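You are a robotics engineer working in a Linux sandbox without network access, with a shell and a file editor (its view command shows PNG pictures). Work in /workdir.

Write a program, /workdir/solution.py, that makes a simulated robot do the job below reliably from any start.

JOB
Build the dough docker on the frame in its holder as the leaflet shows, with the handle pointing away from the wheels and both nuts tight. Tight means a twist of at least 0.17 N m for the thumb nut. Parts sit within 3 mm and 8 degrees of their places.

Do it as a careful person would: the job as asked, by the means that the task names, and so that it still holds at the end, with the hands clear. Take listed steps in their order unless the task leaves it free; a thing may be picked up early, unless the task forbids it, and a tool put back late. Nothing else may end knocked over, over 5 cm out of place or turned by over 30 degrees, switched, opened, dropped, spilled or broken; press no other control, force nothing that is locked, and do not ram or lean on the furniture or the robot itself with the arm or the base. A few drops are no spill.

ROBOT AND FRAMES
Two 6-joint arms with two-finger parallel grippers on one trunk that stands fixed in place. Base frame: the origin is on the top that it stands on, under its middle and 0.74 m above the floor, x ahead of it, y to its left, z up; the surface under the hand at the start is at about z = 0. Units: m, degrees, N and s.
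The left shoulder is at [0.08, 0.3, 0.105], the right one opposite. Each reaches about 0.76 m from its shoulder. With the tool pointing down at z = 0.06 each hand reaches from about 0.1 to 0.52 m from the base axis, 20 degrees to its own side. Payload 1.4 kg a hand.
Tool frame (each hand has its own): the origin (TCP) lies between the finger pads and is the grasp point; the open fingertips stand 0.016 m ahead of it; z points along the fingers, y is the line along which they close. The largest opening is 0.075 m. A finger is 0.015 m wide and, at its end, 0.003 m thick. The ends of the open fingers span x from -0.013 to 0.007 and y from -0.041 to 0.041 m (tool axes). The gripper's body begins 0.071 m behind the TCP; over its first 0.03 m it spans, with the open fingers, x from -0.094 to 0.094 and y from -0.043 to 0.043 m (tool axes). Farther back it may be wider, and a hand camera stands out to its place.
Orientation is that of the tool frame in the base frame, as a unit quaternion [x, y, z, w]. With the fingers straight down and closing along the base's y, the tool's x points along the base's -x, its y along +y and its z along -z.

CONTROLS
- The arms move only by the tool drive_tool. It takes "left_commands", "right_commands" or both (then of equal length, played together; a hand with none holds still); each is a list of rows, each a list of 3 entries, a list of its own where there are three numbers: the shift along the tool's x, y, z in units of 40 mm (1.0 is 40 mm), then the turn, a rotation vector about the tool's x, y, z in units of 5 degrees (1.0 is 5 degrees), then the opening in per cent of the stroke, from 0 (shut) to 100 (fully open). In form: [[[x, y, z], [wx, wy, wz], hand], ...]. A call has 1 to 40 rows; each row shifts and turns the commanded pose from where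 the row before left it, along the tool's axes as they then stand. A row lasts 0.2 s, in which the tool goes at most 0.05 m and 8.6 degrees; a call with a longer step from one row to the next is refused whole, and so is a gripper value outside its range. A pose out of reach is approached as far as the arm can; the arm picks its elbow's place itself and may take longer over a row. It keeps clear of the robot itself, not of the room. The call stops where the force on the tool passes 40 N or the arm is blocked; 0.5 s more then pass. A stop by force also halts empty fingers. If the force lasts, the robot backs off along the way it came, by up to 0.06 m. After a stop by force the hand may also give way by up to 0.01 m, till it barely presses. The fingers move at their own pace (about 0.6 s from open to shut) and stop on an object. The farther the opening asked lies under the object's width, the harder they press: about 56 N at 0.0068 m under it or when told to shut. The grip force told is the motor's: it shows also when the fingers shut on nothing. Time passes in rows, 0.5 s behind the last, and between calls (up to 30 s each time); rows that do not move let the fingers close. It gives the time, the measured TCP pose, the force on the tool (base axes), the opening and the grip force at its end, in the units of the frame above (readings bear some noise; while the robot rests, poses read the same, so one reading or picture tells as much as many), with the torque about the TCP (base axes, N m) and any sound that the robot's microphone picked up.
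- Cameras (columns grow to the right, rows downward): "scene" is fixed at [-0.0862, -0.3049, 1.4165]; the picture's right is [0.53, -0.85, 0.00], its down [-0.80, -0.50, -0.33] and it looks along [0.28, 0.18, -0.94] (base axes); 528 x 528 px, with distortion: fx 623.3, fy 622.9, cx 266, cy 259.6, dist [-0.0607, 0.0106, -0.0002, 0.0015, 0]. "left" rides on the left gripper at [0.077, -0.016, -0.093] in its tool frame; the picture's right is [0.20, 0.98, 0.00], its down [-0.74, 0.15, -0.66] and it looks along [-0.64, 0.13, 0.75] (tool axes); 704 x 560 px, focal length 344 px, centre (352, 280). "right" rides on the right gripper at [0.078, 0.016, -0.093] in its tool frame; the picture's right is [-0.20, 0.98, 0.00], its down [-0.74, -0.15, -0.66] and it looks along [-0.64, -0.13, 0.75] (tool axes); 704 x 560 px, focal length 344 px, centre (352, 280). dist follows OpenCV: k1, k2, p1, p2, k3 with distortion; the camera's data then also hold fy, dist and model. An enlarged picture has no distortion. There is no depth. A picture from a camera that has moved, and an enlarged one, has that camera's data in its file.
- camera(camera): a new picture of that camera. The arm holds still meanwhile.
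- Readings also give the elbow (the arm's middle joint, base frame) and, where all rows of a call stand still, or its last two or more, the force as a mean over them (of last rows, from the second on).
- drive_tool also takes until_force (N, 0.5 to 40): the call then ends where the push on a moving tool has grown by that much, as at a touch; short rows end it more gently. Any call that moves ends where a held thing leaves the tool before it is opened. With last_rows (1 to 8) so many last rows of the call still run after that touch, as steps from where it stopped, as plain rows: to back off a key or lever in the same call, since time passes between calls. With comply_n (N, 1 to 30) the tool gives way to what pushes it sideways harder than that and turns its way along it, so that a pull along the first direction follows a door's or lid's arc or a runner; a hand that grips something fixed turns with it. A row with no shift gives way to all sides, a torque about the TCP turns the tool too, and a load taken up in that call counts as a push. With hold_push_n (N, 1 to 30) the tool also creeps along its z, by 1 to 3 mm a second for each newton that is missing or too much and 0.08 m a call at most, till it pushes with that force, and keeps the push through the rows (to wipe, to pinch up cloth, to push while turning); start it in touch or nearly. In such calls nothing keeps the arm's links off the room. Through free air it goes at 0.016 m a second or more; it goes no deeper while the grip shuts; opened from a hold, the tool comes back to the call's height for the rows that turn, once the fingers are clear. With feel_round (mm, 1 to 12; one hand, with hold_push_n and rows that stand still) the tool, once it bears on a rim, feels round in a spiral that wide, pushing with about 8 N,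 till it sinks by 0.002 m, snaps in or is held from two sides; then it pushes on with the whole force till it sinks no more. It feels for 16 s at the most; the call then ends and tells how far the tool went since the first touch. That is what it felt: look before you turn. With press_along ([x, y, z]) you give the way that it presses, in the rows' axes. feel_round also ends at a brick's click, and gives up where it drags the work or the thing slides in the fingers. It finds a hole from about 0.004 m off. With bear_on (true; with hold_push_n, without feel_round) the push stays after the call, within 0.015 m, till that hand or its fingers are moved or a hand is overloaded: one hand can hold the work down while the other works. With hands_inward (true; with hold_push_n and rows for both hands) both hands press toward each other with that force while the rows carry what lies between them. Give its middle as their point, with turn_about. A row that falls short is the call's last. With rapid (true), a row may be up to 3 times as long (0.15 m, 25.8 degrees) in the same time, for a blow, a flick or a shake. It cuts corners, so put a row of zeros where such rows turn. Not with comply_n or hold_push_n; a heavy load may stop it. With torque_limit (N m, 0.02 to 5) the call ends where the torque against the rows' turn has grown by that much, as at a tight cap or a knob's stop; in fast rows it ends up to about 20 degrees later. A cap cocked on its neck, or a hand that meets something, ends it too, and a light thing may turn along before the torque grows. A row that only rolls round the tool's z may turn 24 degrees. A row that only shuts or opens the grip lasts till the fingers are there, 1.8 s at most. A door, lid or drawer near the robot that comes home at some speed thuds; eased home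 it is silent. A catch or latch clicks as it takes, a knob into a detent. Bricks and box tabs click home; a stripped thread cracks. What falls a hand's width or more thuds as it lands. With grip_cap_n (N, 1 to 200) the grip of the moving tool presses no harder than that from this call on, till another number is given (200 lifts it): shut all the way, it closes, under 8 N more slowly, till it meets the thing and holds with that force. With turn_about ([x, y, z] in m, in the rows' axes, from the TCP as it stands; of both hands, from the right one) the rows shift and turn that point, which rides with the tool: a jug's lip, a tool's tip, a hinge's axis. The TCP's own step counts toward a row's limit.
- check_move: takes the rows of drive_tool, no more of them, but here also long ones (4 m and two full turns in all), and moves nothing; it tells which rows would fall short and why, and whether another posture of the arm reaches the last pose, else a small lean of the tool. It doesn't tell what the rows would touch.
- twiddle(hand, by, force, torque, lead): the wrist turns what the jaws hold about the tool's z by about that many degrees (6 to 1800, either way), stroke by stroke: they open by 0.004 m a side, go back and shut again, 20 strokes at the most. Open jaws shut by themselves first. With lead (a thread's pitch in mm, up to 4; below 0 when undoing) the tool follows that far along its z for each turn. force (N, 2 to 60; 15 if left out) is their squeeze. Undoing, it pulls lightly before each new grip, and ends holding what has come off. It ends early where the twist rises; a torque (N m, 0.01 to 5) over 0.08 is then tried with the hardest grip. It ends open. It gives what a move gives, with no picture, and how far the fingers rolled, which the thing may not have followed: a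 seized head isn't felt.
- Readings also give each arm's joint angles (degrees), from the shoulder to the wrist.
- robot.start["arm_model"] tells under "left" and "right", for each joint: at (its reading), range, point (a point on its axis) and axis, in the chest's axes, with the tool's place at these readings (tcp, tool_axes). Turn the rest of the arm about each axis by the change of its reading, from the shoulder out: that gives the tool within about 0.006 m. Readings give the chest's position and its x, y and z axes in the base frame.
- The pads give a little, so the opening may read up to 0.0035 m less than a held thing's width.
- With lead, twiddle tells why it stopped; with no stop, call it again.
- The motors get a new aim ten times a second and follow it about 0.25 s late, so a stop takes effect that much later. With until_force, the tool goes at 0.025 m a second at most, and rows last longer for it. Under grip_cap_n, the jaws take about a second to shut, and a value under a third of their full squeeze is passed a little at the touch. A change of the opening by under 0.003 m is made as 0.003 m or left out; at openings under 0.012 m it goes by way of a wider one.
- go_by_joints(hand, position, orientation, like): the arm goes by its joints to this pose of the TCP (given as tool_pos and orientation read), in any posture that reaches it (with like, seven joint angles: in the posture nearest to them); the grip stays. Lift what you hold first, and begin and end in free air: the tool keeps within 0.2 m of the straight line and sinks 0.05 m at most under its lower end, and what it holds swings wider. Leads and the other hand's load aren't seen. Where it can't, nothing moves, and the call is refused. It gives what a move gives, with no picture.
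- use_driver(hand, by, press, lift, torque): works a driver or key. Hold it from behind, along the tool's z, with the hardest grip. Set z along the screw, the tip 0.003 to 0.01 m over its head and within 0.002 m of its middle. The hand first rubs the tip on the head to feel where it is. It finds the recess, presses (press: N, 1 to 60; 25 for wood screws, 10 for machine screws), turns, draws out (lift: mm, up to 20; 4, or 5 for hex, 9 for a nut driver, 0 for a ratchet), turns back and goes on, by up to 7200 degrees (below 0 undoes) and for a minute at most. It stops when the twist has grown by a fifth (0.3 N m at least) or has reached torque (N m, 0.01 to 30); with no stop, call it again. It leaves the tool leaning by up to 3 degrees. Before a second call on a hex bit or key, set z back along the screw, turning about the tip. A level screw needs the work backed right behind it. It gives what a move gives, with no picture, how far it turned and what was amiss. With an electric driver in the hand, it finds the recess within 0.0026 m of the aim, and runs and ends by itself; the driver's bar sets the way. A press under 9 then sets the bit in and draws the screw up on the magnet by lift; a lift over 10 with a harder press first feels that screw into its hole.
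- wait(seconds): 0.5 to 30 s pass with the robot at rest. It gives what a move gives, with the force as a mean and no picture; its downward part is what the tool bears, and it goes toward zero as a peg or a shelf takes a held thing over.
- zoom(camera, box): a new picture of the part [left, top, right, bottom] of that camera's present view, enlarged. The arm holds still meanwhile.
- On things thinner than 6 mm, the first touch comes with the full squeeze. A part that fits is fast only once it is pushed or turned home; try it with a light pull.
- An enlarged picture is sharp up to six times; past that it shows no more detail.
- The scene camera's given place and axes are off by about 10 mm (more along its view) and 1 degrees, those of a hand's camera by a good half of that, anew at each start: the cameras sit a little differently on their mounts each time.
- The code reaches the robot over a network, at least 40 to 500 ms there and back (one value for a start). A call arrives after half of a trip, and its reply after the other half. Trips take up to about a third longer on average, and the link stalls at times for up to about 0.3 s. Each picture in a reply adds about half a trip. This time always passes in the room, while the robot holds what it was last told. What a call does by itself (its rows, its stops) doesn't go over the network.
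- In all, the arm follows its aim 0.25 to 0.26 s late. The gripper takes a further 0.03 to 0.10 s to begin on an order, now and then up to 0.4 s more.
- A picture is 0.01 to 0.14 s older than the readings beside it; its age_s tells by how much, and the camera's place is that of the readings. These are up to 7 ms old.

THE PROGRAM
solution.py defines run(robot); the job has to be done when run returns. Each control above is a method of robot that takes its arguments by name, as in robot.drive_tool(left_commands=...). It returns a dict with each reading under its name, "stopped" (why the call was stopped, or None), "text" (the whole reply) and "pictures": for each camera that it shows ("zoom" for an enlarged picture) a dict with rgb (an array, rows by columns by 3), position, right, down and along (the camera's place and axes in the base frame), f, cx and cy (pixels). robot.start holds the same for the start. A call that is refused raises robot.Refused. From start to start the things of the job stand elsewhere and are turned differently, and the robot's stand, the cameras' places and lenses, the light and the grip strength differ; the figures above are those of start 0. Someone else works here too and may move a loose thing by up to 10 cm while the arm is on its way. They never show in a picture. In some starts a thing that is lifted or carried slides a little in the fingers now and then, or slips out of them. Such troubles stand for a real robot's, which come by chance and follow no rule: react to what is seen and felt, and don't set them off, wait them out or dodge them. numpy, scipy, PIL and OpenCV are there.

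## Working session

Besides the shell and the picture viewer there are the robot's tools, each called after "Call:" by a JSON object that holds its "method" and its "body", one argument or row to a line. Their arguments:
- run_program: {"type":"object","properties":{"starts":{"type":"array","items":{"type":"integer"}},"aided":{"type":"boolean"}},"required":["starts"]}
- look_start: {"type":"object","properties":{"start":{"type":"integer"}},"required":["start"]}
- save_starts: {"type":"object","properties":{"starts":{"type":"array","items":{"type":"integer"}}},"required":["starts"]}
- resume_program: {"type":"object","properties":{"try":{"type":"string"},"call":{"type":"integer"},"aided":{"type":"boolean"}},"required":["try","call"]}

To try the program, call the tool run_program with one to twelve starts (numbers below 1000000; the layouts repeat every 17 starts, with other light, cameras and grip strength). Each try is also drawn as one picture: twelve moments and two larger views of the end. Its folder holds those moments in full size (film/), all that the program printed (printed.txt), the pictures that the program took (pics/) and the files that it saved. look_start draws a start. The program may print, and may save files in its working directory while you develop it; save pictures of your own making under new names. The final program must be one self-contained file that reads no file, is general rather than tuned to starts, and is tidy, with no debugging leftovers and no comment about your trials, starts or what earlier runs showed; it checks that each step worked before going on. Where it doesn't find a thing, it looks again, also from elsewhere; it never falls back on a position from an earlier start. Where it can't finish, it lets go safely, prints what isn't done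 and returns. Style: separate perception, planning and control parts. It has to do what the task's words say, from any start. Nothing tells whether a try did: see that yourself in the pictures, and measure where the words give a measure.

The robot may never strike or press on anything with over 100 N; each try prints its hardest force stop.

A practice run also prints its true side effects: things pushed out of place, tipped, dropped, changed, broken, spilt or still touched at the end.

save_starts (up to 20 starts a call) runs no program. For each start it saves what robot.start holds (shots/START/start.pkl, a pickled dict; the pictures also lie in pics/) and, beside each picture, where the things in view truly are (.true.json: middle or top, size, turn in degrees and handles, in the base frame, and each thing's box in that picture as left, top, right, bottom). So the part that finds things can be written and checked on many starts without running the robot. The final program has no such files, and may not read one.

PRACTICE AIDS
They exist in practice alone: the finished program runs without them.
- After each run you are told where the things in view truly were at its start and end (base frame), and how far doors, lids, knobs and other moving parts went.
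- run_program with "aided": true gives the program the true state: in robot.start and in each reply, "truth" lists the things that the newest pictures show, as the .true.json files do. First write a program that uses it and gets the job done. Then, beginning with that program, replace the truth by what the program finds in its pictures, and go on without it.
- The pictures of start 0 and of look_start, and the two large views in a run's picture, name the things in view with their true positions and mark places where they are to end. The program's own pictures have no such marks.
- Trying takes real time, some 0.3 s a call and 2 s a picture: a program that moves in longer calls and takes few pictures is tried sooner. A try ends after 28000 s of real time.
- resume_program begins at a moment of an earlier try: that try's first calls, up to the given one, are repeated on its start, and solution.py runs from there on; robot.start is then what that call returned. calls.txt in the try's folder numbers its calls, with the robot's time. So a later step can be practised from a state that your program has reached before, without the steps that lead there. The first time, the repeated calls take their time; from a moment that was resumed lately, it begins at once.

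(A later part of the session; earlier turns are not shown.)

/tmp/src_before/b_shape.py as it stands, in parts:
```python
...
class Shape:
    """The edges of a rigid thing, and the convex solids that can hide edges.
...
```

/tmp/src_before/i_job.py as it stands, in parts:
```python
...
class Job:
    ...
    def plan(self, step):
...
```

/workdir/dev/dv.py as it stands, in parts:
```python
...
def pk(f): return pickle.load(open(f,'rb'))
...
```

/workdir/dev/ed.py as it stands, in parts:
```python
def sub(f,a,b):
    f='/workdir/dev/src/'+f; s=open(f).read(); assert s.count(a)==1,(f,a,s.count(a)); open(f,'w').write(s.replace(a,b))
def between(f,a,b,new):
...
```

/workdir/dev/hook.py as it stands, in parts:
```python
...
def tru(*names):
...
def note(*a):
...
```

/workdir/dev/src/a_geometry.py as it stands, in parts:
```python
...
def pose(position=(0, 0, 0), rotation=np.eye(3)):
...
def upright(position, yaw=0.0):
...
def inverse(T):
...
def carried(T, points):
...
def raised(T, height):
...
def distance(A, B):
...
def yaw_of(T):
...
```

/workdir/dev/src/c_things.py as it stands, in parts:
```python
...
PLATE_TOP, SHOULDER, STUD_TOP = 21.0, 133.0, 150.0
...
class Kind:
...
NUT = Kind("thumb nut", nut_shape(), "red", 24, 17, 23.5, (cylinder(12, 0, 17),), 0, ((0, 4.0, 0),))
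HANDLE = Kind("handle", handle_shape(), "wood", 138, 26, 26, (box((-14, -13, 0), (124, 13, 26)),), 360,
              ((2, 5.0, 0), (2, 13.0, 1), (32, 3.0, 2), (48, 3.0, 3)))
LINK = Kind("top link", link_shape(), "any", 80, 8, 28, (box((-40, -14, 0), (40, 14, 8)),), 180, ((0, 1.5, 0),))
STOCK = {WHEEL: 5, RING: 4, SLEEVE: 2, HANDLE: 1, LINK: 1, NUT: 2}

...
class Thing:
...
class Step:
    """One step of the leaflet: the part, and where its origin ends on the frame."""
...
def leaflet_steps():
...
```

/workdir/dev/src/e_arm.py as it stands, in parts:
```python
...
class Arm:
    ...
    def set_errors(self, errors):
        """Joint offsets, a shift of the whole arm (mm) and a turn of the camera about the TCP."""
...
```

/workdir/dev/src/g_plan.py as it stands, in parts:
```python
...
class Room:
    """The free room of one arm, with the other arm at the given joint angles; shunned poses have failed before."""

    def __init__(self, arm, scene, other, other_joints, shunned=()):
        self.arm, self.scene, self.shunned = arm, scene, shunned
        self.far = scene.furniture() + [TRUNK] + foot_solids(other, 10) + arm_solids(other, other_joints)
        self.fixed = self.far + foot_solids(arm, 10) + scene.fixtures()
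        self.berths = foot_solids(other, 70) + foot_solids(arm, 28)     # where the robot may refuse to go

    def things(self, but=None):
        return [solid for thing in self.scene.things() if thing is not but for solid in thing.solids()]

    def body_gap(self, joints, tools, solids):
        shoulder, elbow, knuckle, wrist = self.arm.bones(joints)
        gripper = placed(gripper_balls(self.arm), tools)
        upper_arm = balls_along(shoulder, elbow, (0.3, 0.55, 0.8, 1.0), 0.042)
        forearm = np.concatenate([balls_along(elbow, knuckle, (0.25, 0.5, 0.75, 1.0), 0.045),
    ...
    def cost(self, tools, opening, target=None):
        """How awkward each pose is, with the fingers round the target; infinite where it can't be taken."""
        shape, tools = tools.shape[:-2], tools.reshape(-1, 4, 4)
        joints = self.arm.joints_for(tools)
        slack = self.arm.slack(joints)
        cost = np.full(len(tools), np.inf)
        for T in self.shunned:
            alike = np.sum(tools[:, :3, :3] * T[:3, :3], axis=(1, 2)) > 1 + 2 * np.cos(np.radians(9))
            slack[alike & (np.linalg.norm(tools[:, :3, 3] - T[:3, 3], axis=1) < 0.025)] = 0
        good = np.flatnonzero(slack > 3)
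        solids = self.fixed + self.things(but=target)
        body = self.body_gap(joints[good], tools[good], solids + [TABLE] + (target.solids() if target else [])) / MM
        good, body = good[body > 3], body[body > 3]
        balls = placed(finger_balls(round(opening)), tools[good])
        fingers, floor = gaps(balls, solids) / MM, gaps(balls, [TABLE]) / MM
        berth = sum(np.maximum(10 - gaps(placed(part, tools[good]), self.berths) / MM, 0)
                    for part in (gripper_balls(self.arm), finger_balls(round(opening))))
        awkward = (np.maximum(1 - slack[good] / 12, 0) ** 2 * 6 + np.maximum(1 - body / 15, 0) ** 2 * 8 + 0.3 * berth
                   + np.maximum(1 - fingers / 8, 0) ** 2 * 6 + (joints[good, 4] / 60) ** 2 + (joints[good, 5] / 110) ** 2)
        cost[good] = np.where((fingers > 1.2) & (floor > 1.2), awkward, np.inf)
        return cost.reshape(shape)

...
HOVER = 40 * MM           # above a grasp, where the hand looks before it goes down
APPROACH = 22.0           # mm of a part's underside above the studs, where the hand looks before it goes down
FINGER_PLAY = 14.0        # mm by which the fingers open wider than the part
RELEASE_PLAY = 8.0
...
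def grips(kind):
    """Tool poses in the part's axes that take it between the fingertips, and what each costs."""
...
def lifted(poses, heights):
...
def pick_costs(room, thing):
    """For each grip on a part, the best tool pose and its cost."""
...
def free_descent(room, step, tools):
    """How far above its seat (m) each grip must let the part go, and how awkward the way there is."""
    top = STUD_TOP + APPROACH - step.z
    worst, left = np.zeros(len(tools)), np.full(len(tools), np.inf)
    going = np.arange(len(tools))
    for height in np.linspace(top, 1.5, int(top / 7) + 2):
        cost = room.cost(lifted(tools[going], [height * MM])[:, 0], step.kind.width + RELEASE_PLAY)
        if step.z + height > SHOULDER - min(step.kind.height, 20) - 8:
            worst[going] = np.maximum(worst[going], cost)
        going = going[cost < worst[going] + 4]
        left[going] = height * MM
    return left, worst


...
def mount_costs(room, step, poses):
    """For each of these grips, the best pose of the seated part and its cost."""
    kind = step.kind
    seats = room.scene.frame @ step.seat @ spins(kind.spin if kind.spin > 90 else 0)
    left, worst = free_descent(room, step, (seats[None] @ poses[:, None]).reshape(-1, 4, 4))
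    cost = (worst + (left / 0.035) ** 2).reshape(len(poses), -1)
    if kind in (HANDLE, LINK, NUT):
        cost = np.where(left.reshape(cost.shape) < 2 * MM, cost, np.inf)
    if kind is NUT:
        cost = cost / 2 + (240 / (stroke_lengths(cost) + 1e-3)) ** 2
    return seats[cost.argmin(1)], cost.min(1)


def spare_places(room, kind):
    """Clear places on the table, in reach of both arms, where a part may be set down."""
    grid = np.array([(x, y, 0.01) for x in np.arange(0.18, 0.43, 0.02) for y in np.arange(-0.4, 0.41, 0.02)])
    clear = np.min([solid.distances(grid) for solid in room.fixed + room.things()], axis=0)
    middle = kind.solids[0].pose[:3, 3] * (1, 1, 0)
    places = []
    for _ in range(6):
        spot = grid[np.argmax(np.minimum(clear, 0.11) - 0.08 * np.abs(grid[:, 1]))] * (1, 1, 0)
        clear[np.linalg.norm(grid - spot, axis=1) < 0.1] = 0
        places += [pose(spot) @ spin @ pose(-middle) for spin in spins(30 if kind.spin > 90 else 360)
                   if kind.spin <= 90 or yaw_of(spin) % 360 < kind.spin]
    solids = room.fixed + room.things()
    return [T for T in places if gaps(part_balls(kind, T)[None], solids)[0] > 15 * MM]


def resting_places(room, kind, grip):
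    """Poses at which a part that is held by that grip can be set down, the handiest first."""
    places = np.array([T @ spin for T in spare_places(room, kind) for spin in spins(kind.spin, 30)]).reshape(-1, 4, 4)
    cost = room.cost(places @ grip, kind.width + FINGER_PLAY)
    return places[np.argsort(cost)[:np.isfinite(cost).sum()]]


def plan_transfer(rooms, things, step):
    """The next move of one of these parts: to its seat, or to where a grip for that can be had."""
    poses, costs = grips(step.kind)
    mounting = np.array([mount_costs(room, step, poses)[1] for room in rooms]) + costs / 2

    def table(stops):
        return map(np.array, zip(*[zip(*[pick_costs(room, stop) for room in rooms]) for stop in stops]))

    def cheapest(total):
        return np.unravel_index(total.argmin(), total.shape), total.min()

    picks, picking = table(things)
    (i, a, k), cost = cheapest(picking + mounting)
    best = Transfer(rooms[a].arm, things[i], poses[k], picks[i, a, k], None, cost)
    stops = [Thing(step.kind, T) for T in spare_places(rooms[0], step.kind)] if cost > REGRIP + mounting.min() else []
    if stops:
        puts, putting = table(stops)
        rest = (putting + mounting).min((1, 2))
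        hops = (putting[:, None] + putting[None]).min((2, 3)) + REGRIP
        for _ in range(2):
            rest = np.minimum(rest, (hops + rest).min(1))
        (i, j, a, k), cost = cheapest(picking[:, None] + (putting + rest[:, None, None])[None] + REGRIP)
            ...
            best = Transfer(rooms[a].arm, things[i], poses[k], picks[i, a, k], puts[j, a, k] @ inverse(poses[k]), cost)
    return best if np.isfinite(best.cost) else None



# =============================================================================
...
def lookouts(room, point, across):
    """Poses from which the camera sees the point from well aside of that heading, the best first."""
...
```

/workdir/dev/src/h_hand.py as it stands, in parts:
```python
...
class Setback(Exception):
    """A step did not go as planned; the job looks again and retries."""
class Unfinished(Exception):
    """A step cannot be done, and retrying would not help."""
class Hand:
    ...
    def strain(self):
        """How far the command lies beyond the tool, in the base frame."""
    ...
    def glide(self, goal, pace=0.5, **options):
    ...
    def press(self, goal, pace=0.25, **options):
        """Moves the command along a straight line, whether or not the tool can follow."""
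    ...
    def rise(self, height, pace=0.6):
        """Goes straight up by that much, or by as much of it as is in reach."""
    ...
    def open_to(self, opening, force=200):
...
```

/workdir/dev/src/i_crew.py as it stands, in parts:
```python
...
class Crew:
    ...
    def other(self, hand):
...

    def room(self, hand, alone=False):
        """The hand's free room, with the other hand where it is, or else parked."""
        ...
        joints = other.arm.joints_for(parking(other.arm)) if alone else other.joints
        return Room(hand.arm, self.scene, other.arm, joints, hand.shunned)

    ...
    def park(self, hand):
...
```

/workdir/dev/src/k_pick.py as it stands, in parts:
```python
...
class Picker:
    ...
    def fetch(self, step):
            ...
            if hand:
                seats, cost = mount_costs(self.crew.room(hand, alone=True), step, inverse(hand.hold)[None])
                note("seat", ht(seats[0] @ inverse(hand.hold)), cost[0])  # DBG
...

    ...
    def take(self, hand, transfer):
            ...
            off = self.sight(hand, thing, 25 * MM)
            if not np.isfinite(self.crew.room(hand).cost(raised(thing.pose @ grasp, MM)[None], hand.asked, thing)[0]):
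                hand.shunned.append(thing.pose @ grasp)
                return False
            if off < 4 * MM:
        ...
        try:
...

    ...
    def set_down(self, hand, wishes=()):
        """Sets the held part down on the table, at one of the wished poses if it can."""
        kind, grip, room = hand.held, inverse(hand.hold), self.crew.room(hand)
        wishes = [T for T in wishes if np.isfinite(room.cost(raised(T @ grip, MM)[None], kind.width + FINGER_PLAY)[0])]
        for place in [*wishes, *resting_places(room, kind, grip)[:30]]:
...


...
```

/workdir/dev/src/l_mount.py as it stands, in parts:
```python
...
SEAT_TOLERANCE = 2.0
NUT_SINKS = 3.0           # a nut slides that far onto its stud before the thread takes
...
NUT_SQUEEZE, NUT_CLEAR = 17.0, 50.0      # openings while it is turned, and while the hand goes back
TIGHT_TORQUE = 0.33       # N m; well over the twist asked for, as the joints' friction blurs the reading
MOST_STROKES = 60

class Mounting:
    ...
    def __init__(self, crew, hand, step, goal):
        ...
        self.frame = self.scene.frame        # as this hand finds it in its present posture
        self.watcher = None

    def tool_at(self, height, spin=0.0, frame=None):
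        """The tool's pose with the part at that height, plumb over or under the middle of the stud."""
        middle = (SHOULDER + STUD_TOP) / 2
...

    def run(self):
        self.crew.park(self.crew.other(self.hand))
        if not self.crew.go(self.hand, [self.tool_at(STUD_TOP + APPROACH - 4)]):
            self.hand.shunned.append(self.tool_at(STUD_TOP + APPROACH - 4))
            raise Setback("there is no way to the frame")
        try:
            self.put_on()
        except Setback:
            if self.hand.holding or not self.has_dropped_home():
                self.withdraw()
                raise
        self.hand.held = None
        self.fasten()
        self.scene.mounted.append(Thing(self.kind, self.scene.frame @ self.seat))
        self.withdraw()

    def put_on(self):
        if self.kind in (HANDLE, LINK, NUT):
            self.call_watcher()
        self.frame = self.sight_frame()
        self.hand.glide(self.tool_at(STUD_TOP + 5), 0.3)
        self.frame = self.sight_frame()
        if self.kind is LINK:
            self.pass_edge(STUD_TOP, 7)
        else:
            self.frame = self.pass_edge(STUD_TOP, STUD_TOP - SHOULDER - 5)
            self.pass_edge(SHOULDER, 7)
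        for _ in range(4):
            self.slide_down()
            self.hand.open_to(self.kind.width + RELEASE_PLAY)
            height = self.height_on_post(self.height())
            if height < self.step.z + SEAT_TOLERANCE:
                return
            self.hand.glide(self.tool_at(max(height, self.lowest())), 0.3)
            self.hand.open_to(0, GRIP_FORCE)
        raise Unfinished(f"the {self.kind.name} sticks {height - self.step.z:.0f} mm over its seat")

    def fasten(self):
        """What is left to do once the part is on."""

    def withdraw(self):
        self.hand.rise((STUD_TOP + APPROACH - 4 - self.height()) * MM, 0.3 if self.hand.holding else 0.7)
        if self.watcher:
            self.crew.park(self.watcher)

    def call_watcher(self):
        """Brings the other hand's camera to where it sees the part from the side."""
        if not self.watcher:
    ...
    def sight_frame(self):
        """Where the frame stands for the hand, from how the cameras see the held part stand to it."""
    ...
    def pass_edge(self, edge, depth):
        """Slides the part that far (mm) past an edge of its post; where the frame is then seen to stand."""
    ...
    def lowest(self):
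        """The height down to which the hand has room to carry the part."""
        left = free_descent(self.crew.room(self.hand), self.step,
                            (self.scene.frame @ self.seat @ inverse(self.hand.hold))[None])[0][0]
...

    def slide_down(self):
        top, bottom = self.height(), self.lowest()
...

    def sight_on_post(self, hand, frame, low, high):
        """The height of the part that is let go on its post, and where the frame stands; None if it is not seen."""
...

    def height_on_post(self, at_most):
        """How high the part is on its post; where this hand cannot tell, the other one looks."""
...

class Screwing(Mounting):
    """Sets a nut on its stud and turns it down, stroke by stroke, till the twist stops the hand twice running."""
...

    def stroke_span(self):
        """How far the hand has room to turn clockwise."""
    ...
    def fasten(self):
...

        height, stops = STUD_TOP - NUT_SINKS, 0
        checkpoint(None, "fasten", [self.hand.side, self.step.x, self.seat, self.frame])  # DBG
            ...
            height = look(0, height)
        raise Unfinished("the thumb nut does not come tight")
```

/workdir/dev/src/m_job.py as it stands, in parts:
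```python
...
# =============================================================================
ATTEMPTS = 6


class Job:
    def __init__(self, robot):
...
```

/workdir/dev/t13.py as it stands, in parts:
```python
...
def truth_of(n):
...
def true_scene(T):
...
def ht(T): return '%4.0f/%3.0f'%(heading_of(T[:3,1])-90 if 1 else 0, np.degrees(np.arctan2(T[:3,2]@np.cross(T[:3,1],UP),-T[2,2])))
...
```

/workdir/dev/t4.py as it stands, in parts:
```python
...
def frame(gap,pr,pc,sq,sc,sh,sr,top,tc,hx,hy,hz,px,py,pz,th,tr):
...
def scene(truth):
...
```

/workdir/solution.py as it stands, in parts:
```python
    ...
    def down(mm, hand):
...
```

```bash
cd /workdir/dev; export OMP_NUM_THREADS=1; cat > /tmp/e1.py <<'E'
import sys; sys.path.insert(0,'/workdir/dev')
from ed import *
sub('c_things.py','''STOCK = {''','''TIPS = Kind("fingertips", Shape(), "", 0, 0, 11, (), 0, ((0, 0.0, 0),))     # round a post, to push a part down
STOCK = {''')
sub('g_plan.py','''    """The free room of one arm, with the other arm at the given joint angles; shunned poses have failed before."""

    def __init__(self, arm, scene, other, other_joints, shunned=()):
        self.arm, self.scene, self.shunned = arm, scene, shunned
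''','''    """The free room of one arm, with the other arm at the given joint angles; shunned poses have failed before.

    The margin is kept from the joints' limits (degrees) and from obstacles (mm).
    """

    def __init__(self, arm, scene, other, other_joints, shunned=(), margin=3.0):
        self.arm, self.scene, self.shunned, self.margin = arm, scene, shunned, margin
''')
sub('g_plan.py','good = np.flatnonzero(slack > 3)','good = np.flatnonzero(slack > self.margin)')
sub('g_plan.py','good, body = good[body > 3], body[body > 3]','good, body = good[body > self.margin], body[body > self.margin]')
sub('g_plan.py','np.where((fingers > 1.2) & (floor > 1.2), awkward, np.inf)','np.where(np.minimum(fingers, floor) > 0.4 * self.margin, awkward, np.inf)')
sub('g_plan.py','''APPROACH = 22.0           # mm of a part's underside above the studs, where the hand looks before it goes down
''','''APPROACH = (18, 14, 10)   # mm of a part's underside above the studs, where the hand looks first; the most that it can
''')
sub('g_plan.py','top = STUD_TOP + APPROACH - step.z','top = STUD_TOP + APPROACH[-1] - step.z')
sub('g_plan.py','''    if kind in (HANDLE, LINK, NUT):
        cost = np.where(left.reshape(cost.shape) < 2 * MM, cost, np.inf)
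''','''    if kind in (LINK, NUT, TIPS):
        cost[left.reshape(cost.shape) > 2 * MM] = np.inf
    if kind is HANDLE:      # it jams unless it is held at its bore till all of that is on the post
        cost[left.reshape(cost.shape) > (SHOULDER - kind.height - step.z) * MM] = np.inf
        cost[np.abs(poses[:, 0] @ np.append(PAD, 1)) > 16 * MM] = np.inf
''')
sub('g_plan.py','''def spare_places(''','''def plan_push(room, step):
    """The tool's pose with its fingertips on the seated part, on both sides of the post, and the cost of that."""
    poses, costs = grips(TIPS)
    seats, cost = mount_costs(room, Step(TIPS, step.x, step.z + step.kind.height + 3), poses)
    best = np.argmin(cost + costs)
    return raised(seats[best] @ poses[best], -3 * MM), cost[best] + costs[best]


def spare_places(''')
sub('g_plan.py','''    return best if np.isfinite(best.cost) else None


''','''    return best if np.isfinite(best.cost) else None

''')
sub('i_crew.py','''    def room(self, hand, alone=False):''','''    def room(self, hand, alone=False, margin=3.0):''')
sub('i_crew.py','joints, hand.shunned)','joints, hand.shunned, margin)')
E
python /tmp/e1.py; cat > t38.py <<'E'
from t13 import *
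np.set_printoptions(precision=1,linewidth=220)
for n in map(int,sys.argv[1:]):
  for err in (-7,-4,0):
    st=pk(f'/workdir/shots/{n}/start.pkl'); arms=[Arm(h,st) for h in ('left','right')]; s=true_scene(truth_of(n)); steps=leaflet_steps()
    for a in arms: e=np.zeros(12); e[3]=err; a.set_errors(e)
    if s.leaflet is None: s.leaflet=s.frame@upright((0,0,0),90)@pose((.14,-.03,0))
    for step in steps[:10]:
        s.loose.remove([x for x in s.loose if x.kind is step.kind][0]) if [x for x in s.loose if x.kind is step.kind] else 0; s.mounted.append(Thing(step.kind,s.frame@step.seat))
    step=steps[10]; print('layout',n,'err',err,s.frame[:2,3]*1e3,yaw_of(s.frame)); G=grips(HANDLE)[0]
    for a,b in (arms,arms[::-1]):
        r=Room(a,s,b,park(b)); c=mount_costs(r,step,G)[1].reshape(4,2,-1)
        stops=[Thing(HANDLE,T) for T in spare_places(r,HANDLE)]
        p=np.min([pick_costs(r,x)[1] for x in stops],axis=0).reshape(4,2,-1)
        o=''
        for i in range(4):
          for h in range(2):
            if np.isfinite(c[i,h]+p[i,h]).any(): o+=' | %s %d '%(HANDLE.sites[i][:2],h*180)+' '.join('%d:%.0f+%.0f'%(t,v,l) for t,v,l in zip(range(-50,61,5),c[i,h],p[i,h]) if np.isfinite(v+l))
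        s.loose.append(Thing(HANDLE,s.frame@step.seat)); T,k=plan_push(r,step); s.loose.pop()
        print('  ',a.side,'push',ht(T),round(k,1),o)
E
python t38.py 0 7 11 15
```

```text
layout 0 err -7 [450. -10.] -89.99999999999999
   left push  -20/ 40 3.0  | (2, 5.0) 0 50:3+6 | (2, 13.0) 0 50:4+2
   right push   30/ 35 2.8 
layout 0 err -4 [450. -10.] -89.99999999999999
   left push  -20/ 35 2.8  | (2, 5.0) 0 50:3+6 | (2, 13.0) 0 50:2+2
   right push   30/ 30 2.8  | (2, 13.0) 0 -30:4+9
layout 0 err 0 [450. -10.] -89.99999999999999
   left push  -20/ 35 2.8  | (2, 5.0) 0 45:2+0 50:3+6 | (2, 13.0) 0 45:1+1 50:2+2
   right push   30/ 30 2.8  | (2, 5.0) 0 -25:3+6 | (2, 5.0) 180 35:2+0 | (2, 13.0) 0 -30:3+8 -25:3+5 | (2, 13.0) 180 40:1+2
layout 7 err -7 [450. -60.] -89.99999999999999
   left push  -20/ 45 3.3 
   right push   30/ 30 2.8 
layout 7 err -4 [450. -60.] -89.99999999999999
   left push  -20/ 45 3.3 
   right push   30/ 35 2.8 
layout 7 err 0 [450. -60.] -89.99999999999999
   left push  -20/ 40 3.0  | (2, 5.0) 0 50:3+5 | (2, 13.0) 0 50:3+1
   right push   30/ 35 2.8  | (2, 5.0) 0 -25:2+6 | (2, 5.0) 180 35:3+0 | (2, 13.0) 0 -30:2+8 -25:3+5 | (2, 13.0) 180 40:2+2
layout 11 err -7 [467. -42.] -45.00000000000001
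   left push  -45/-50 inf  | (2, 5.0) 0 45:1+0 50:2+4 | (2, 13.0) 0 45:1+1 50:1+1
   right push   25/ 30 2.8 
layout 11 err -4 [467. -42.] -45.00000000000001
   left push  -45/-50 inf  | (2, 5.0) 0 45:1+0 50:2+4 | (2, 13.0) 0 45:1+1 50:1+1
   right push   25/ 30 2.8 
layout 11 err 0 [467. -42.] -45.00000000000001
   left push  -45/-50 inf  | (2, 5.0) 0 40:1+0 45:1+0 50:2+4 | (2, 13.0) 0 40:3+1 45:1+1 50:1+1
   right push   25/ 30 2.8 
layout 15 err -7 [450.  90.] -89.99999999999999
   left push  -20/ 30 2.8  | (2, 5.0) 0 45:5+0 50:3+5 | (2, 13.0) 0 50:3+1
   right push   40/ 40 2.9 
layout 15 err -4 [450.  90.] -89.99999999999999
   left push  -20/ 30 2.8  | (2, 5.0) 0 40:4+0 45:2+0 50:3+5 | (2, 13.0) 0 45:3+1 50:2+1 | (2, 13.0) 180 -30:6+6
   right push   40/ 40 2.9 
layout 15 err 0 [450.  90.] -89.99999999999999
   left push  -20/ 30 2.8  | (2, 5.0) 0 35:3+0 40:1+0 45:2+0 50:3+5 | (2, 13.0) 0 40:2+1 45:1+1 50:2+1 | (2, 13.0) 180 -30:5+6 -25:4+5
   right push   40/ 35 2.8 
```

```bash
cd /workdir/dev; export OMP_NUM_THREADS=1; cat > /tmp/e2.py <<'E'
import sys; sys.path.insert(0,'/workdir/dev')
from ed import *
sub('c_things.py','((2, 5.0, 0), (2, 13.0, 1), (32, 3.0, 2), (48, 3.0, 3)))','((2, 5.0, 0), (2, 12.0, 0), (2, 17.0, 5), (48, 3.0, 0)))')
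between('l_mount.py','    def run(self):','    def call_watcher','''    def run(self):
        self.arrive()
        try:
            self.put_on()
            self.hand.held = None
        except Setback:
            if self.hand.holding or not self.has_dropped_on():
                self.withdraw()
                raise
        self.finish()
        self.scene.mounted.append(Thing(self.kind, self.scene.frame @ self.seat))
        self.withdraw()

    def arrive(self, offset=0.0):
        """Brings the hand over the stud; the offset (mm) tells how much lower than the part's underside it may hang."""
        self.crew.park(self.crew.other(self.hand))
        self.watcher, self.frame = None, self.scene.frame
        poses = np.array([self.tool_at(STUD_TOP + height - offset) for height in APPROACH])
        handy = np.isfinite(self.crew.room(self.hand, margin=1).cost(poses, self.hand.asked))
        if not self.crew.go(self.hand, poses[handy]):
            self.hand.shunned.append(poses[0])
            raise Setback("there is no way to the frame")

    def put_on(self):
        self.aim()
        if self.kind is LINK:
            self.pass_edge(STUD_TOP, 7)
        else:
            self.frame = self.pass_edge(STUD_TOP, STUD_TOP - SHOULDER - 5)
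            self.pass_edge(SHOULDER, 7)
        self.slide_down(self.lowest())
        self.hand.open_to(self.kind.width + RELEASE_PLAY)

    def aim(self):
        if self.kind in (HANDLE, LINK, NUT):
            self.call_watcher()
        self.frame = self.sight_frame()
        self.hand.glide(self.tool_at(STUD_TOP + 5), 0.3)
        self.frame = self.sight_frame()

    def finish(self):
        """Fastens the part that is on its post; it cannot be fetched anew, so setbacks are dealt with here."""
        for attempt in range(ATTEMPTS):
            try:
                if self.fasten(afresh=attempt > 0):
                    return
            except Setback as setback:
                print(f"{self.step}: {setback}")
                note("SETBACK", setback)  # DBG
        raise Unfinished(f"the {self.kind.name} is on its post, but not home")

    def fasten(self, afresh):
        """Tells whether the part sits on its seat; from the second time on, it is first pushed down."""
        if afresh:
            self.push()
        self.level = self.height_on_post(self.step.z - 1, self.level + 4)
        return self.level < self.step.z + SEAT_TOLERANCE

    def push(self):
        """Pushes the part down with the fingertips of whichever hand has room for that."""
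        self.withdraw()
        part = Thing(self.kind, self.scene.frame @ self.seat)
        self.scene.loose.append(part)
        try:
            plans = [(*plan_push(self.crew.room(hand, alone=True), self.step), hand) for hand in self.crew.hands]
            tool, cost, hand = min(plans, key=lambda plan: plan[1])
            note("PUSH", hand.side, ht(tool), cost)  # DBG
            if not np.isfinite(cost):
                raise Setback("no hand has room to push it down")
            self.hand, hand.hold, hand.asked = hand, inverse(tool) @ part.pose, TIPS.width + RELEASE_PLAY
            part.pose = raised(part.pose, (self.level - self.step.z) * MM)
            self.arrive(offset=self.kind.height)
        finally:
            self.scene.loose.remove(part)
        for height in (self.level + 12, self.level + 4):
            found = self.sight_on_post(hand, self.frame, self.step.z - 1, self.level + 4)
            if found:
                self.level, self.frame = found
            hand.glide(self.tool_at(height), 0.4)
        self.slide_down(self.step.z - 4)
        hand.rise(6 * MM, 0.3)

    def withdraw(self):
        self.hand.rise((STUD_TOP + APPROACH[0] - self.height()) * MM, 0.3 if self.hand.holding else 0.7)
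        if self.watcher:
            self.crew.park(self.watcher)
            self.watcher = None

''')
sub('l_mount.py','''        self.watcher = None

    def tool_at''','''        self.watcher = None
        self.level = STUD_TOP                # of the part, as last known

    def tool_at''')
sub('l_mount.py','free_descent(self.crew.room(self.hand), self.step,','free_descent(self.crew.room(self.hand, margin=1), self.step,')
between('l_mount.py','    def slide_down','    def sight_on_post','''    def slide_down(self, bottom):
        top = self.height()
        for height in np.linspace(top, bottom, int(abs(top - bottom) / 28) + 2)[1:]:
            stopped = self.hand.press(self.tool_at(height))
            note("down", round(height), self.hand.strain / MM, self.hand.reply[self.hand.side + "_wrist_force"], tru(self.kind.name.split()[-1], "frame")[-90:])  # DBG
            if stopped or self.hand.strain[2] < -7 * MM:
                break
        self.level = self.height()

''')
between('l_mount.py','    def height_on_post','class Screwing','''    def height_on_post(self, low, high):
        """How high the part is on its post; where this hand cannot tell, the other one looks."""
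        found = self.sight_on_post(self.hand, self.frame, low, high)
        if found is None:
            self.call_watcher()
            found = self.watcher and self.sight_on_post(self.watcher, self.scene.frame, low, high)
        if found is None:
            raise Setback(f"the {self.kind.name} is not seen on its post")
        return found[0]

    def has_dropped_on(self):
        """Whether a part that has left the fingers is on its post all the same."""
        self.hand.open_to(self.kind.width + RELEASE_PLAY)
        self.withdraw()
        high = STUD_TOP - NUT_SINKS if self.kind is NUT else max(self.step.z, SHOULDER - 10)
        poses = lookouts(self.crew.room(self.hand), carried(self.scene.frame @ self.seat, 0.04 * UP), yaw_of(self.scene.frame))
        found = self.crew.go(self.hand, poses[:6]) and self.sight_on_post(self.hand, self.scene.frame, self.step.z - 1, high + 1)
        if found:
            self.level, self.hand.held = found[0], None
        return bool(found)


''')
between('l_mount.py','    def put_on(self):\n        self.call_watcher()','    def stroke_span','''    def put_on(self):
        self.aim()
        self.pass_edge(STUD_TOP, NUT_SINKS + 2)
        self.level = STUD_TOP - NUT_SINKS

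    def return_to_nut(self):
        self.hand.open_to(NUT_CLEAR)
        self.withdraw()
        self.arrive()
        for above in (6, 0):
            found = self.sight_on_post(self.hand, self.frame, self.step.z - 1, STUD_TOP - NUT_SINKS + 1)
            if found is None:
                raise Setback("the thumb nut is not seen on its stud")
            self.level, self.frame = found
            self.hand.glide(self.tool_at(self.level + above), 0.3)

''')
sub('l_mount.py','''    def fasten(self):
        hand = self.hand
        if self.watcher:
            self.crew.park(self.watcher)
''','''    def fasten(self, afresh):
        hand = self.hand
        if afresh or distance(hand.tool, self.tool_at(self.level)) > 10 * MM:
            self.return_to_nut()
        self.dismiss_watcher()
''')
sub('l_mount.py','''0.7)
        if self.watcher:
            self.crew.park(self.watcher)
            self.watcher = None
''','''0.7)
        self.dismiss_watcher()

    def dismiss_watcher(self):
        if self.watcher:
            self.crew.park(self.watcher)
            self.watcher = None
''')
sub('l_mount.py','height, stops = STUD_TOP - NUT_SINKS, 0','height, stops = self.level, 0')
sub('l_mount.py','''SEAT_TOLERANCE:
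                return
            if not stopped''','''SEAT_TOLERANCE:
                return True
            if not stopped''')
sub('l_mount.py','''        raise Unfinished("the thumb nut does not come tight")''','''        return False''')
sub('l_mount.py','MOST_STROKES = 60','MOST_STROKES = 50\nATTEMPTS = 6')
sub('m_job.py','''ATTEMPTS = 6


''','')
sub('k_pick.py','mount_costs(self.crew.room(hand, alone=True), step','mount_costs(self.crew.room(hand, alone=True, margin=1), step')
sub('k_pick.py','''        kind, grip, room = hand.held, inverse(hand.hold), self.crew.room(hand)
''','''        kind, grip, room = hand.held, inverse(hand.hold), self.crew.room(hand, margin=1)
''')
sub('k_pick.py','''            if not np.isfinite(self.crew.room(hand).cost(raised(thing.pose @ grasp, MM)[None], hand.asked, thing)[0]):''',
'''            if np.isinf(self.crew.room(hand, margin=2).cost(raised(thing.pose @ grasp, MM)[None], hand.asked, thing)[0]):''')
sub('g_plan.py','''    cost = room.cost(places @ grip, kind.width + FINGER_PLAY)''','''    cost = room.cost(lifted(places @ grip, [2 * MM])[:, 0], kind.width + FINGER_PLAY)''')
E
python /tmp/e2.py; python t38.py 7 | cut -c1-200; python build.py dev 020_start7 519
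```

```text
layout 7 err -7 [450. -60.] -89.99999999999999
   left push  -20/ 45 3.3 
   right push   30/ 30 2.8 
layout 7 err -4 [450. -60.] -89.99999999999999
   left push  -20/ 45 3.3  | (2, 17.0) 0 55:2+7
   right push   30/ 35 2.8  | (2, 17.0) 180 45:4+7
layout 7 err 0 [450. -60.] -89.99999999999999
   left push  -20/ 40 3.0  | (2, 5.0) 0 50:3+5 | (2, 12.0) 0 50:2+1 | (2, 17.0) 0 50:4+3 55:2+7
   right push   30/ 35 2.8  | (2, 5.0) 0 -25:2+6 | (2, 5.0) 180 35:3+0 | (2, 12.0) 0 -30:2+8 -25:3+4 | (2, 12.0) 180 40:2+2 | (2, 17.0) 0 -30:2+8 -25:4+7 | (2, 17.0) 180 40:2+3 45:1+7
020_start7
2471 lines
```

Call:
{"method": "resume_program", "body": {
  "try": "020_start7",
  "call": 519,
  "aided": true
}}

```text
start 7: the program ran to its end; ended at 1418 s after 374 calls; force stops 0; side effects: none; picture: runs/022_start7/film.png
truly, at the start (base frame, m): docker wheel middle [0.326, -0.026, 0.007], turned -68.0 degrees; spacer ring middle [0.455, 0.113, 0.005], turned -121.0 degrees; docker wheel middle [0.303, 0.062, 0.007], turned 95.0 degrees; spacer ring middle [0.402, -0.166, 0.005], turned 108.0 degrees; docker wheel middle [0.696, 0.224, 0.007], turned 121.0 degrees; spacer ring middle [0.365, 0.243, 0.005], turned -80.0 degrees; docker wheel middle [0.478, 0.248, 0.007], turned -1.0 degrees; spacer ring middle [0.177, 0.115, 0.005], turned 168.0 degrees; docker wheel middle [0.443, 0.425, 0.007], turned 18.0 degrees; long sleeve middle [0.532, -0.004, 0.021], turned 61.0 degrees; long sleeve middle [0.362, -0.546, 0.021], turned 24.0 degrees; docker handle middle [0.2, -0.032, 0.013], turned 27.0 degrees; top link middle [0.345, -0.27, 0.016], turned -90.0 degrees; thumb nut middle [0.529, -0.282, 0.009], turned -69.0 degrees; thumb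 nut middle [0.266, -0.255, 0.009], turned 20.0 degrees; docker frame middle [0.45, -0.06, 0.081], turned -90.0 degrees
truly, at the end (base frame, m): docker wheel middle [0.45, -0.034, 0.099], turned -80.0 degrees; spacer ring middle [0.45, -0.034, 0.064], turned -142.0 degrees; docker wheel middle [0.45, -0.034, 0.076], turned 104.0 degrees; spacer ring middle [0.45, -0.034, 0.04], turned 112.0 degrees; docker wheel middle [0.45, -0.034, 0.123], turned 103.0 degrees; spacer ring middle [0.45, -0.034, 0.087], turned -110.0 degrees; docker wheel middle [0.45, -0.034, 0.052], turned -41.0 degrees; spacer ring middle [0.45, -0.034, 0.111], turned 97.0 degrees; docker wheel middle [0.45, -0.034, 0.028], turned -40.0 degrees; long sleeve middle [0.45, -0.085, 0.111], turned 100.0 degrees; long sleeve middle [0.45, -0.086, 0.042], turned 80.0 degrees; docker handle middle [0.45, -0.142, 0.077], turned -91.0 degrees; top link middle [0.45, -0.06, 0.137], turned -90.0 degrees; thumb nut middle [0.45, -0.034, 0.149], turned -24.0 degrees; thumb nut middle [0.45, -0.086, 0.149], turned 81.0 degrees
The dough docker is built, and both nuts are tight.
```

```bash
cd /workdir/runs; d=$(ls -d 022*); cut -c1-190 $d/log.txt | grep -v "settle\|held\| frame 0\.\|watch" | head -90
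```

```text
 519     0 checkpoint step 519 real 0 cpu 1
 519     0 PLAN handle on the square post, 43 mm up left [ 0.2 -0.1] 28/20 10.6 False
 524   650 sight handle 0.72 [-0.7 -7.   1.6] est-true [ 1.8 -3.3  1.6] yaw -0.7 true tilt 0 est 0.0
 526   652 sight handle 0.7 [-0.4  0.1  0.3] est-true [ 1.4 -3.3  1.9] yaw -0.8 true tilt 0 est 0.0
 528   654 sight handle 0.68 [-1.  -1.1  1.2] est-true [ 0.2 -4.   3.1] yaw -0.3 true tilt 0 est 0.0
 529   656 gripped 24.8 21.8
 538   668 PLAN handle on the square post, 43 mm up left [ 0.3 -0.1] -60/50 3.9 True
 541   670 sight handle 0.68 [-2.9  1.5  3.5] est-true [ 0.2 -1.5  3.5] yaw 0.1 true tilt 0 est 0.0
 543   671 sight handle 0.69 [-1.2 -0.5  0.2] est-true [-1.1 -2.1  3.7] yaw -0.0 true tilt 0 est 0.0
 546   674 sight handle 0.86 [ 0.2  1.3 -1.7] est-true [0.7 0.2 2. ] yaw 2.0 true tilt 0 est 0.0
 549   678 gripped 25.6 22.1
 551   679 seat -91/50 2.42
 557   687 fused [ 22.    0.  164.2] lean [ 0.7 -0.4] true mid [ 79.   -2.  176.5] tilt 1 frame tilt 0
 560   689 fused [ 25.6  -0.1 147.7] lean [0.7 0.4] true mid [ 82.   -3.  159.5] tilt 1 frame tilt 0
 566   695 fused [ 26.1   0.2 138.9] lean [0.2 0.3] true mid [ 82.   -2.  151.5] tilt 1 frame tilt 0
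 566   695 EDGE 150.0 None 138.87 [-0.3 -0.1 -0.8]
 570   699 fused [ 25.5   0.7 127.6] lean [0.4 0.3] true mid [ 82.   -1.  140.5] tilt 0 frame tilt 0
 570   699 EDGE 133.0 None 127.58 [-0.5 -0.2 -2.1]
 571   702 down 104 [-1.5 -1.1 -0.2] [-3.0, 1.8, -0.2] handle [ 448 -142  116] y-92 t0 | frame [450 -60  81] y-90 t0
 573   703 POST 0.69 60 0.5 [25.9  1.3 74.9] lean [0.3 0.9] seat 64.0
 576   709 PUSH right 20/30 2.77
 581   720 POST 0.67 286 0.51 [26.1  0.2 65.1] lean [ 2.5 -0.1] seat 64.0
 583   723 POST 0.62 301 0.54 [26.3 -0.1 65. ] lean [1.8 1.2] seat 64.0
 585   726 down 60 [-2.  -1.  -4.1] [-2.8, -0.6, 0.8] handle [ 450 -142   77] y-91 t0 | frame [451 -60  81] y-90 t0
 587   727 POST 0.63 296 0.56 [26.2  0.6 64.9] lean [ 1.9 -0.9] seat 64.0
 588   730 checkpoint step 588 real 152 cpu 11
 588   730 PLAN sleeve on the square post, 69 mm up left [ 0.5 -0. ] -80/45 1.4 True
 593   740 sight sleeve 0.72 [-1.4 -1.3 -2. ] est-true [-0.3 -2.  -1.5] yaw -0.0 true tilt 0 est 0.0
 595   743 sight sleeve 0.7 [-0.5 -1.7 -0.1] est-true [-0.7 -3.6 -1.6] yaw -0.0 true tilt 0 est 0.0
 597   746 gripped 21.8 22.1
 599   747 seat -40/45 0.0
 602   752 fused [ 25.9  -2.1 169.3] lean [1.  1.8] true mid [ 27.   -3.  190.5] tilt 0 frame tilt 0
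 604   754 fused [ 25.5  -0.5 153.9] lean [-0.  -1.7] true mid [ 26.   -2.  174.5] tilt 2 frame tilt 0
 608   758 fused [ 28.   -0.3 137.1] lean [-0.1  0.3] true mid [ 28.   -1.  158.5] tilt 1 frame tilt 0
 608   758 EDGE 150.0 None 137.13 [0.4 1.  0.6]
 612   762 fused [ 26.8   1.6 126.5] lean [2.2 2.8] true mid [ 27.    0.  148.5] tilt 0 frame tilt 0
 612   762 EDGE 133.0 None 126.54 [-1.1  1.2 -1.4]
 613   764 down 108 [-0.7  1.3 -3.3] [3.2, -3.8, 2.2] sleeve [450 -86  42] y80 t0 | sleeve [450 -85 133] y100 t4 | frame [450 -60  81] y-90 t0
 614   765 down 90 [ -2.    1.7 -11.2] [-0.1, -2.0, 3.0] sleeve [450 -86  42] y80 t0 | sleeve [450 -86 123] y99 t2 | frame [450 -60  81] y-90 t0
 616   766 POST 0.7 196 0.35 [25.8  0.6 91.1] lean [ 1.3 -0.7] seat 90.0
 617   769 checkpoint step 617 real 217 cpu 15
 617   769 PLAN top link on both studs, 112 mm up left [ 0.3 -0.3] -90/50 3.3 True
 620   772 sight top link 0.81 [-1.5 -1.5  2.7] est-true [-1.  -3.7  2.7] yaw -0.1 true tilt 0 est 0.0
 623   775 sight top link 0.63 [-0.9 -0.8  0.6] est-true [-1.9 -4.5  3.3] yaw -0.4 true tilt 0 est 0.0
 625   778 gripped 27.0 21.5
 627   780 seat -91/50 0.7
 633   788 fused [ -5.3   0.5 167.9] lean [ 1.  -0.4] true mid [ -5.    0.  171.5] tilt 1 frame tilt 0
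 636   791 fused [  0.3   0.3 151. ] lean [0.5 0.7] true mid [  1.    0.  155.5] tilt 1 frame tilt 0
 642   797 fused [  0.5  -0.  140.3] lean [0.3 0.5] true mid [  1.    0.  144.5] tilt 1 frame tilt 0
 642   797 EDGE 150.0 None 140.25 [0.2 0.3 2.7]
 643   800 down 132 [ 0.2 -0.8 -7. ] [3.0, -2.4, 2.0] link [450 -61 144] y-90 t0 | frame [450 -61  81] y-90 t0
 645   801 POST 0.59 202 0.41 [ -0.1  -0.7 133.5] lean [-0.6  0.1] seat 133.0
 648   807 checkpoint step 648 real 279 cpu 20
 648   807 PLAN thumb nut on the round post, 120 mm up right [ 0.5 -0.3] -10/45 5.7 True
 653   818 sight thumb nut 0.59 [ 0.5  0.9 -0.6] est-true [-1.1 -0.9 -1.1] yaw 0.0 true tilt 0 est 0.0
 655   820 sight thumb nut 0.61 [-0.3  0.7 -1. ] est-true [-1.4 -0.3 -2.1] yaw 0.0 true tilt 0 est 0.0
 658   824 gripped 22.6 20.8
 660   825 seat 90/45 5.21
 666   834 fused [-24.9   1.5 167.7] lean [ 0.4 -0.5] true mid [-25.    2.  176.5] tilt 1 frame tilt 0
 669   838 fused [-26.    1.6 154.6] lean [-0.3 -0.7] true mid [-26.    2.  163.5] tilt 1 frame tilt 0
 675   844 fused [-25.6  -0.  147.1] lean [ 0.9 -1.1] true mid [-26.    0.  155.5] tilt 0 frame tilt 0
 675   844 EDGE 150.0 None 147.06 [-0.8 -0.1 -2. ]
 677   850 checkpoint fasten 677 real 373 cpu 25
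 678   856 STROKE 0 119 of 120 22.4 35.4 [ 1.   1.7 -3.4] [-0.08, 0.1, 0.09] nut [449 -35 155] y-88 t1 | frame [449 -60  82] y-91 t1
 680   857 POST 0.58 312 0.49 [-25.8  -0.3 146.6] lean [ 0.4 -0.2] seat 141.0
 682   862 POST 0.5 302 0.58 [-25.6   0.  147. ] lean [ 1.5 -0.2] seat 141.0
 683   868 STROKE 1 119 of 120 23.3 47.2 [ 0.8 -0.7 -1.3] [0.1, 0.03, 0.11] nut [450 -34 154] y153 t0 | frame [450 -60  81] y-91 t0
 686   873 POST 0.54 299 0.58 [-25.6  -0.  146.6] lean [ 1.5 -0.1] seat 141.0
 687   880 STROKE 2 119 of 120 22.2 35.0 [-0.  -0.1 -2.7] [0.04, 0.06, 0.1] nut [450 -34 154] y35 t0 | frame [450 -60  81] y-91 t0
 690   885 POST 0.56 300 0.56 [-25.6  -0.1 146.2] lean [1.3 0.2] seat 141.0
 691   892 STROKE 3 120 of 120 22.9 36.0 [-0.6 -0.  -1.1] [0.12, 0.02, 0.12] nut [450 -34 154] y-85 t0 | frame [450 -60  81] y-91 t0
 694   898 POST 0.52 300 0.55 [-25.7  -0.3 145.9] lean [ 1.4 -0.2] seat 141.0
 695   904 STROKE 4 120 of 120 23.2 46.8 [-0.3  0.3 -0.9] [0.1, 0.03, 0.1] nut [449 -34 154] y156 t1 | frame [449 -60  81] y-91 t1
 698   909 POST 0.54 301 0.57 [-25.8  -0.5 145.6] lean [ 1.6 -0.6] seat 141.0
 699   916 STROKE 5 120 of 120 21.8 34.7 [ 0.1 -0.8 -0.5] [0.22, 0.03, 0.08] nut [449 -33 153] y37 t1 | frame [449 -59  82] y-91 t1
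 702   921 POST 0.57 299 0.57 [-25.7  -0.2 145.3] lean [ 1.7 -0.4] seat 141.0
 703   927 STROKE 6 120 of 120 23.0 41.9 [-0.3  0.7 -0.3] [0.21, 0.02, 0.03] nut [449 -33 153] y-82 t1 | frame [449 -59  82] y-91 t1
 705   928 POST 0.61 301 0.49 [-25.9  -0.  144.7] lean [ 0.1 -0.2] seat 141.0
 707   934 POST 0.59 300 0.57 [-25.8  -0.1 144.9] lean [ 1.7 -0.2] seat 141.0
 708   940 STROKE 7 120 of 120 23.2 47.2 [-0.5  1.2 -0.2] [0.19, 0.08, 0.03] nut [449 -34 153] y159 t1 | frame [449 -60  81] y-91 t1
 711   946 POST 0.56 299 0.55 [-25.8  -0.2 144.6] lean [ 1.8 -0.5] seat 141.0
 712   952 STROKE 8 119 of 120 21.8 35.7 [ 0.5 -0.3 -1.1] [0.26, 0.1, 0.07] nut [449 -33 152] y40 t1 | frame [449 -59  82] y-91 t1
 715   957 POST 0.57 299 0.57 [-25.8  -0.1 144.3] lean [ 1.7 -0.3] seat 141.0
 716   964 STROKE 9 119 of 120 23.2 47.4 [-0.1  0.3 -1.4] [0.12, 0.06, 0.06] nut [449 -34 152] y-78 t1 | frame [449 -60  81] y-91 t1
 719   970 POST 0.58 300 0.54 [-25.7  -0.3 143.8] lean [ 1.6 -0.7] seat 141.0
 720   976 STROKE 10 119 of 120 22.9 36.4 [ 0.7 -0.2  0.1] [0.11, 0.05, 0.06] nut [449 -34 152] y163 t0 | frame [450 -60  81] y-91 t0
 723   981 POST 0.55 300 0.54 [-25.7  -0.2 143.7] lean [ 1.6 -0.5] seat 141.0
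 724   988 STROKE 11 119 of 120 22.2 35.2 [ 0.7 -0.2 -0.3] [0.02, 0.06, 0.13] nut [450 -34 151] y45 t0 | frame [450 -60  81] y-91 t0
 727   994 POST 0.56 300 0.54 [-25.6  -0.3 143.3] lean [ 1.7 -0.7] seat 141.0
 728  1001 STROKE 12 119 of 120 23.3 46.9 [ 0.1  0.3 -1. ] [0.01, 0.13, 0.08] nut [450 -34 151] y-74 t0 | frame [450 -60  81] y-91 t0
```

```bash
cd /workdir/runs; d=$(ls -d 022*); cut -c1-170 $d/log.txt | grep -v "settle\|held\| frame 0\.\|watch\|POST" | awk '$1>=738' | grep -v "STROKE [2-9] \|STROKE 1[0-4] " | head -60
```

```text
 741  1038 STROKE 15 119 of 120 23.3 48.1 [-0.2 -0.2 -1.4] [0.0, 0.08, 0.1] nut [450 -34 150] y-69 t0 | frame [450 -60  81] y-91 t0
 745  1054 STROKE 16 119 of 120 21.8 34.7 [-0.2  0.6 -0.2] [0.13, 0.14, 0.02] nut [450 -34 149] y173 t0 | frame [450 -60  81] y-91 t0
 749  1072 STROKE 17 119 of 120 23.0 47.0 [0.  0.4 0.6] [0.03, 0.07, 0.12] nut [450 -34 149] y55 t0 | frame [450 -60  81] y-91 t0
 753  1091 STROKE 18 118 of 120 23.2 37.9 [-0.9  1.3 -0.5] [-0.01, 0.04, 0.36] nut [448 -34 149] y-24 t1 | frame [449 -60  82] y-91 t1
 758  1100   > stopped in row 5 (right hand): the torque grew by the amount asked; the commanded pose is now the measured one
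 758  1100 STROKE 19 3 of 120 21.8 34.6 [0. 0. 0.] [0.19, -0.04, -0.02] nut [449 -34 149] y-22 t0 | frame [450 -60  81] y-89 t0
 762  1109 STROKE 20 78 of 120 15.8 0.3 [0. 0. 0.] [-0.02, 0.03, -0.03] nut [442 -34 150] y-24 t4 | frame [446 -60  82] y-90 t4
 766  1116   > stopped in row 4 (right hand): the torque grew by the amount asked; the commanded pose is now the measured one
 766  1116 STROKE 21 3 of 120 21.7 32.5 [0. 0. 0.] [0.08, 0.01, 0.01] nut [450 -34 149] y-24 t0 | frame [450 -60  81] y-90 t0
 770  1121   > stopped in row 5 (right hand): the torque grew by the amount asked; the commanded pose is now the measured one
 770  1121 STROKE 22 4 of 120 21.8 32.4 [0. 0. 0.] [0.11, -0.05, -0.04] nut [449 -33 149] y-24 t0 | frame [450 -60  81] y-89 t0
 772  1123 checkpoint step 772 real 1476 cpu 43
 772  1123 PLAN thumb nut on the square post, 120 mm up right [ 0.3 -0.3] -20/35 5.5 True
 775  1127 sight thumb nut 0.63 [-4.4  1.8  5.9] est-true [-4.6  1.7  5.4] yaw 0.0 true tilt 0 est 0.0
 777  1128 sight thumb nut 0.62 [-1.1 -0.2  0.4] est-true [-5.8  1.4  5.8] yaw 0.0 true tilt 0 est 0.0
 779  1131 sight thumb nut 0.55 [ 5.6 -1.2 -4.3] est-true [-0.1  0.2  1.5] yaw 0.0 true tilt 0 est 0.0
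 781  1134 gripped 23.3 21.4
 783  1135 seat 80/34 5.39
 789  1144 fused [ 26.1   0.  167.4] lean [-0.9  0.3] true mid [ 26.   -0.5 175.5] tilt 2 frame tilt 0
 792  1148 fused [ 24.1   0.4 154.1] lean [-0.3 -0.2] true mid [ 24.   -0.4 162.5] tilt 1 frame tilt 0
 797  1153 fused [ 25.6   0.6 147. ] lean [ 0.5 -1.2] true mid [ 26.    1.  155.5] tilt 0 frame tilt 0
 797  1153 EDGE 150.0 None 146.96 [-0.2 -0.7 -2.1]
 799  1161 checkpoint fasten 799 real 1605 cpu 49
 800  1166 STROKE 0 114 of 115 23.2 46.6 [ 2.1  1.8 -2.9] [-0.03, 0.13, 0.17] nut [449 -37 151] y-25 t2 | nut [449 -89 155] y7 t2 | frame [450 -62  82] y-90 t2
 805  1178 STROKE 1 115 of 115 22.6 35.7 [-0.1 -0.3 -0.7] [-0.1, 0.06, 0.08] nut [450 -35 150] y-25 t1 | nut [449 -87 154] y-107 t1 | frame [450 -60  82] y-90 t1
 863  1337 STROKE 15 116 of 115 23.2 48.0 [-1.5 -0.5  0.9] [0.03, -0.02, 0.05] nut [446 -32 150] y-25 t2 | nut [446 -84 151] y96 t2 | frame [448 -59  82] y-91 t2
 867  1348 STROKE 16 116 of 115 21.8 33.7 [-0.6  1.4  2. ] [0.0, -0.09, 0.09] nut [446 -34 149] y-25 t2 | nut [445 -86 150] y-14 t2 | frame [448 -60  82] y-91 t2
 871  1363 STROKE 17 116 of 115 23.2 47.3 [-2.1 -0.5  1. ] [0.02, -0.04, 0.06] nut [447 -32 149] y-25 t2 | nut [446 -84 150] y-130 t2 | frame [448 -59  82] y-91 t2
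 875  1377 STROKE 18 115 of 115 21.8 35.0 [-0.5  1.1  2.4] [0.0, -0.06, 0.09] nut [446 -34 149] y-25 t2 | nut [445 -86 149] y122 t2 | frame [448 -60  82] y-91 t2
 880  1391   > stopped in row 12 (right hand): the torque grew by the amount asked; the commanded pose is now the measured one
 880  1391 STROKE 19 34 of 115 23.3 47.5 [0. 0. 0.] [0.15, -0.05, 0.0] nut [446 -34 149] y-24 t2 | nut [446 -86 149] y89 t2 | frame [448 -60  82] y-90 t2
 884  1400   > stopped in row 10 (right hand): the torque grew by the amount asked; the commanded pose is now the measured one
 884  1400 STROKE 20 24 of 115 21.6 33.8 [0. 0. 0.] [0.12, -0.01, -0.02] nut [450 -34 149] y-24 t0 | nut [450 -86 149] y81 t0 | frame [450 -60  81] y-90 t0
 891  1412 inspect 0.53 2598 0.91
 893  1418 END real 2785 cpu 70
```

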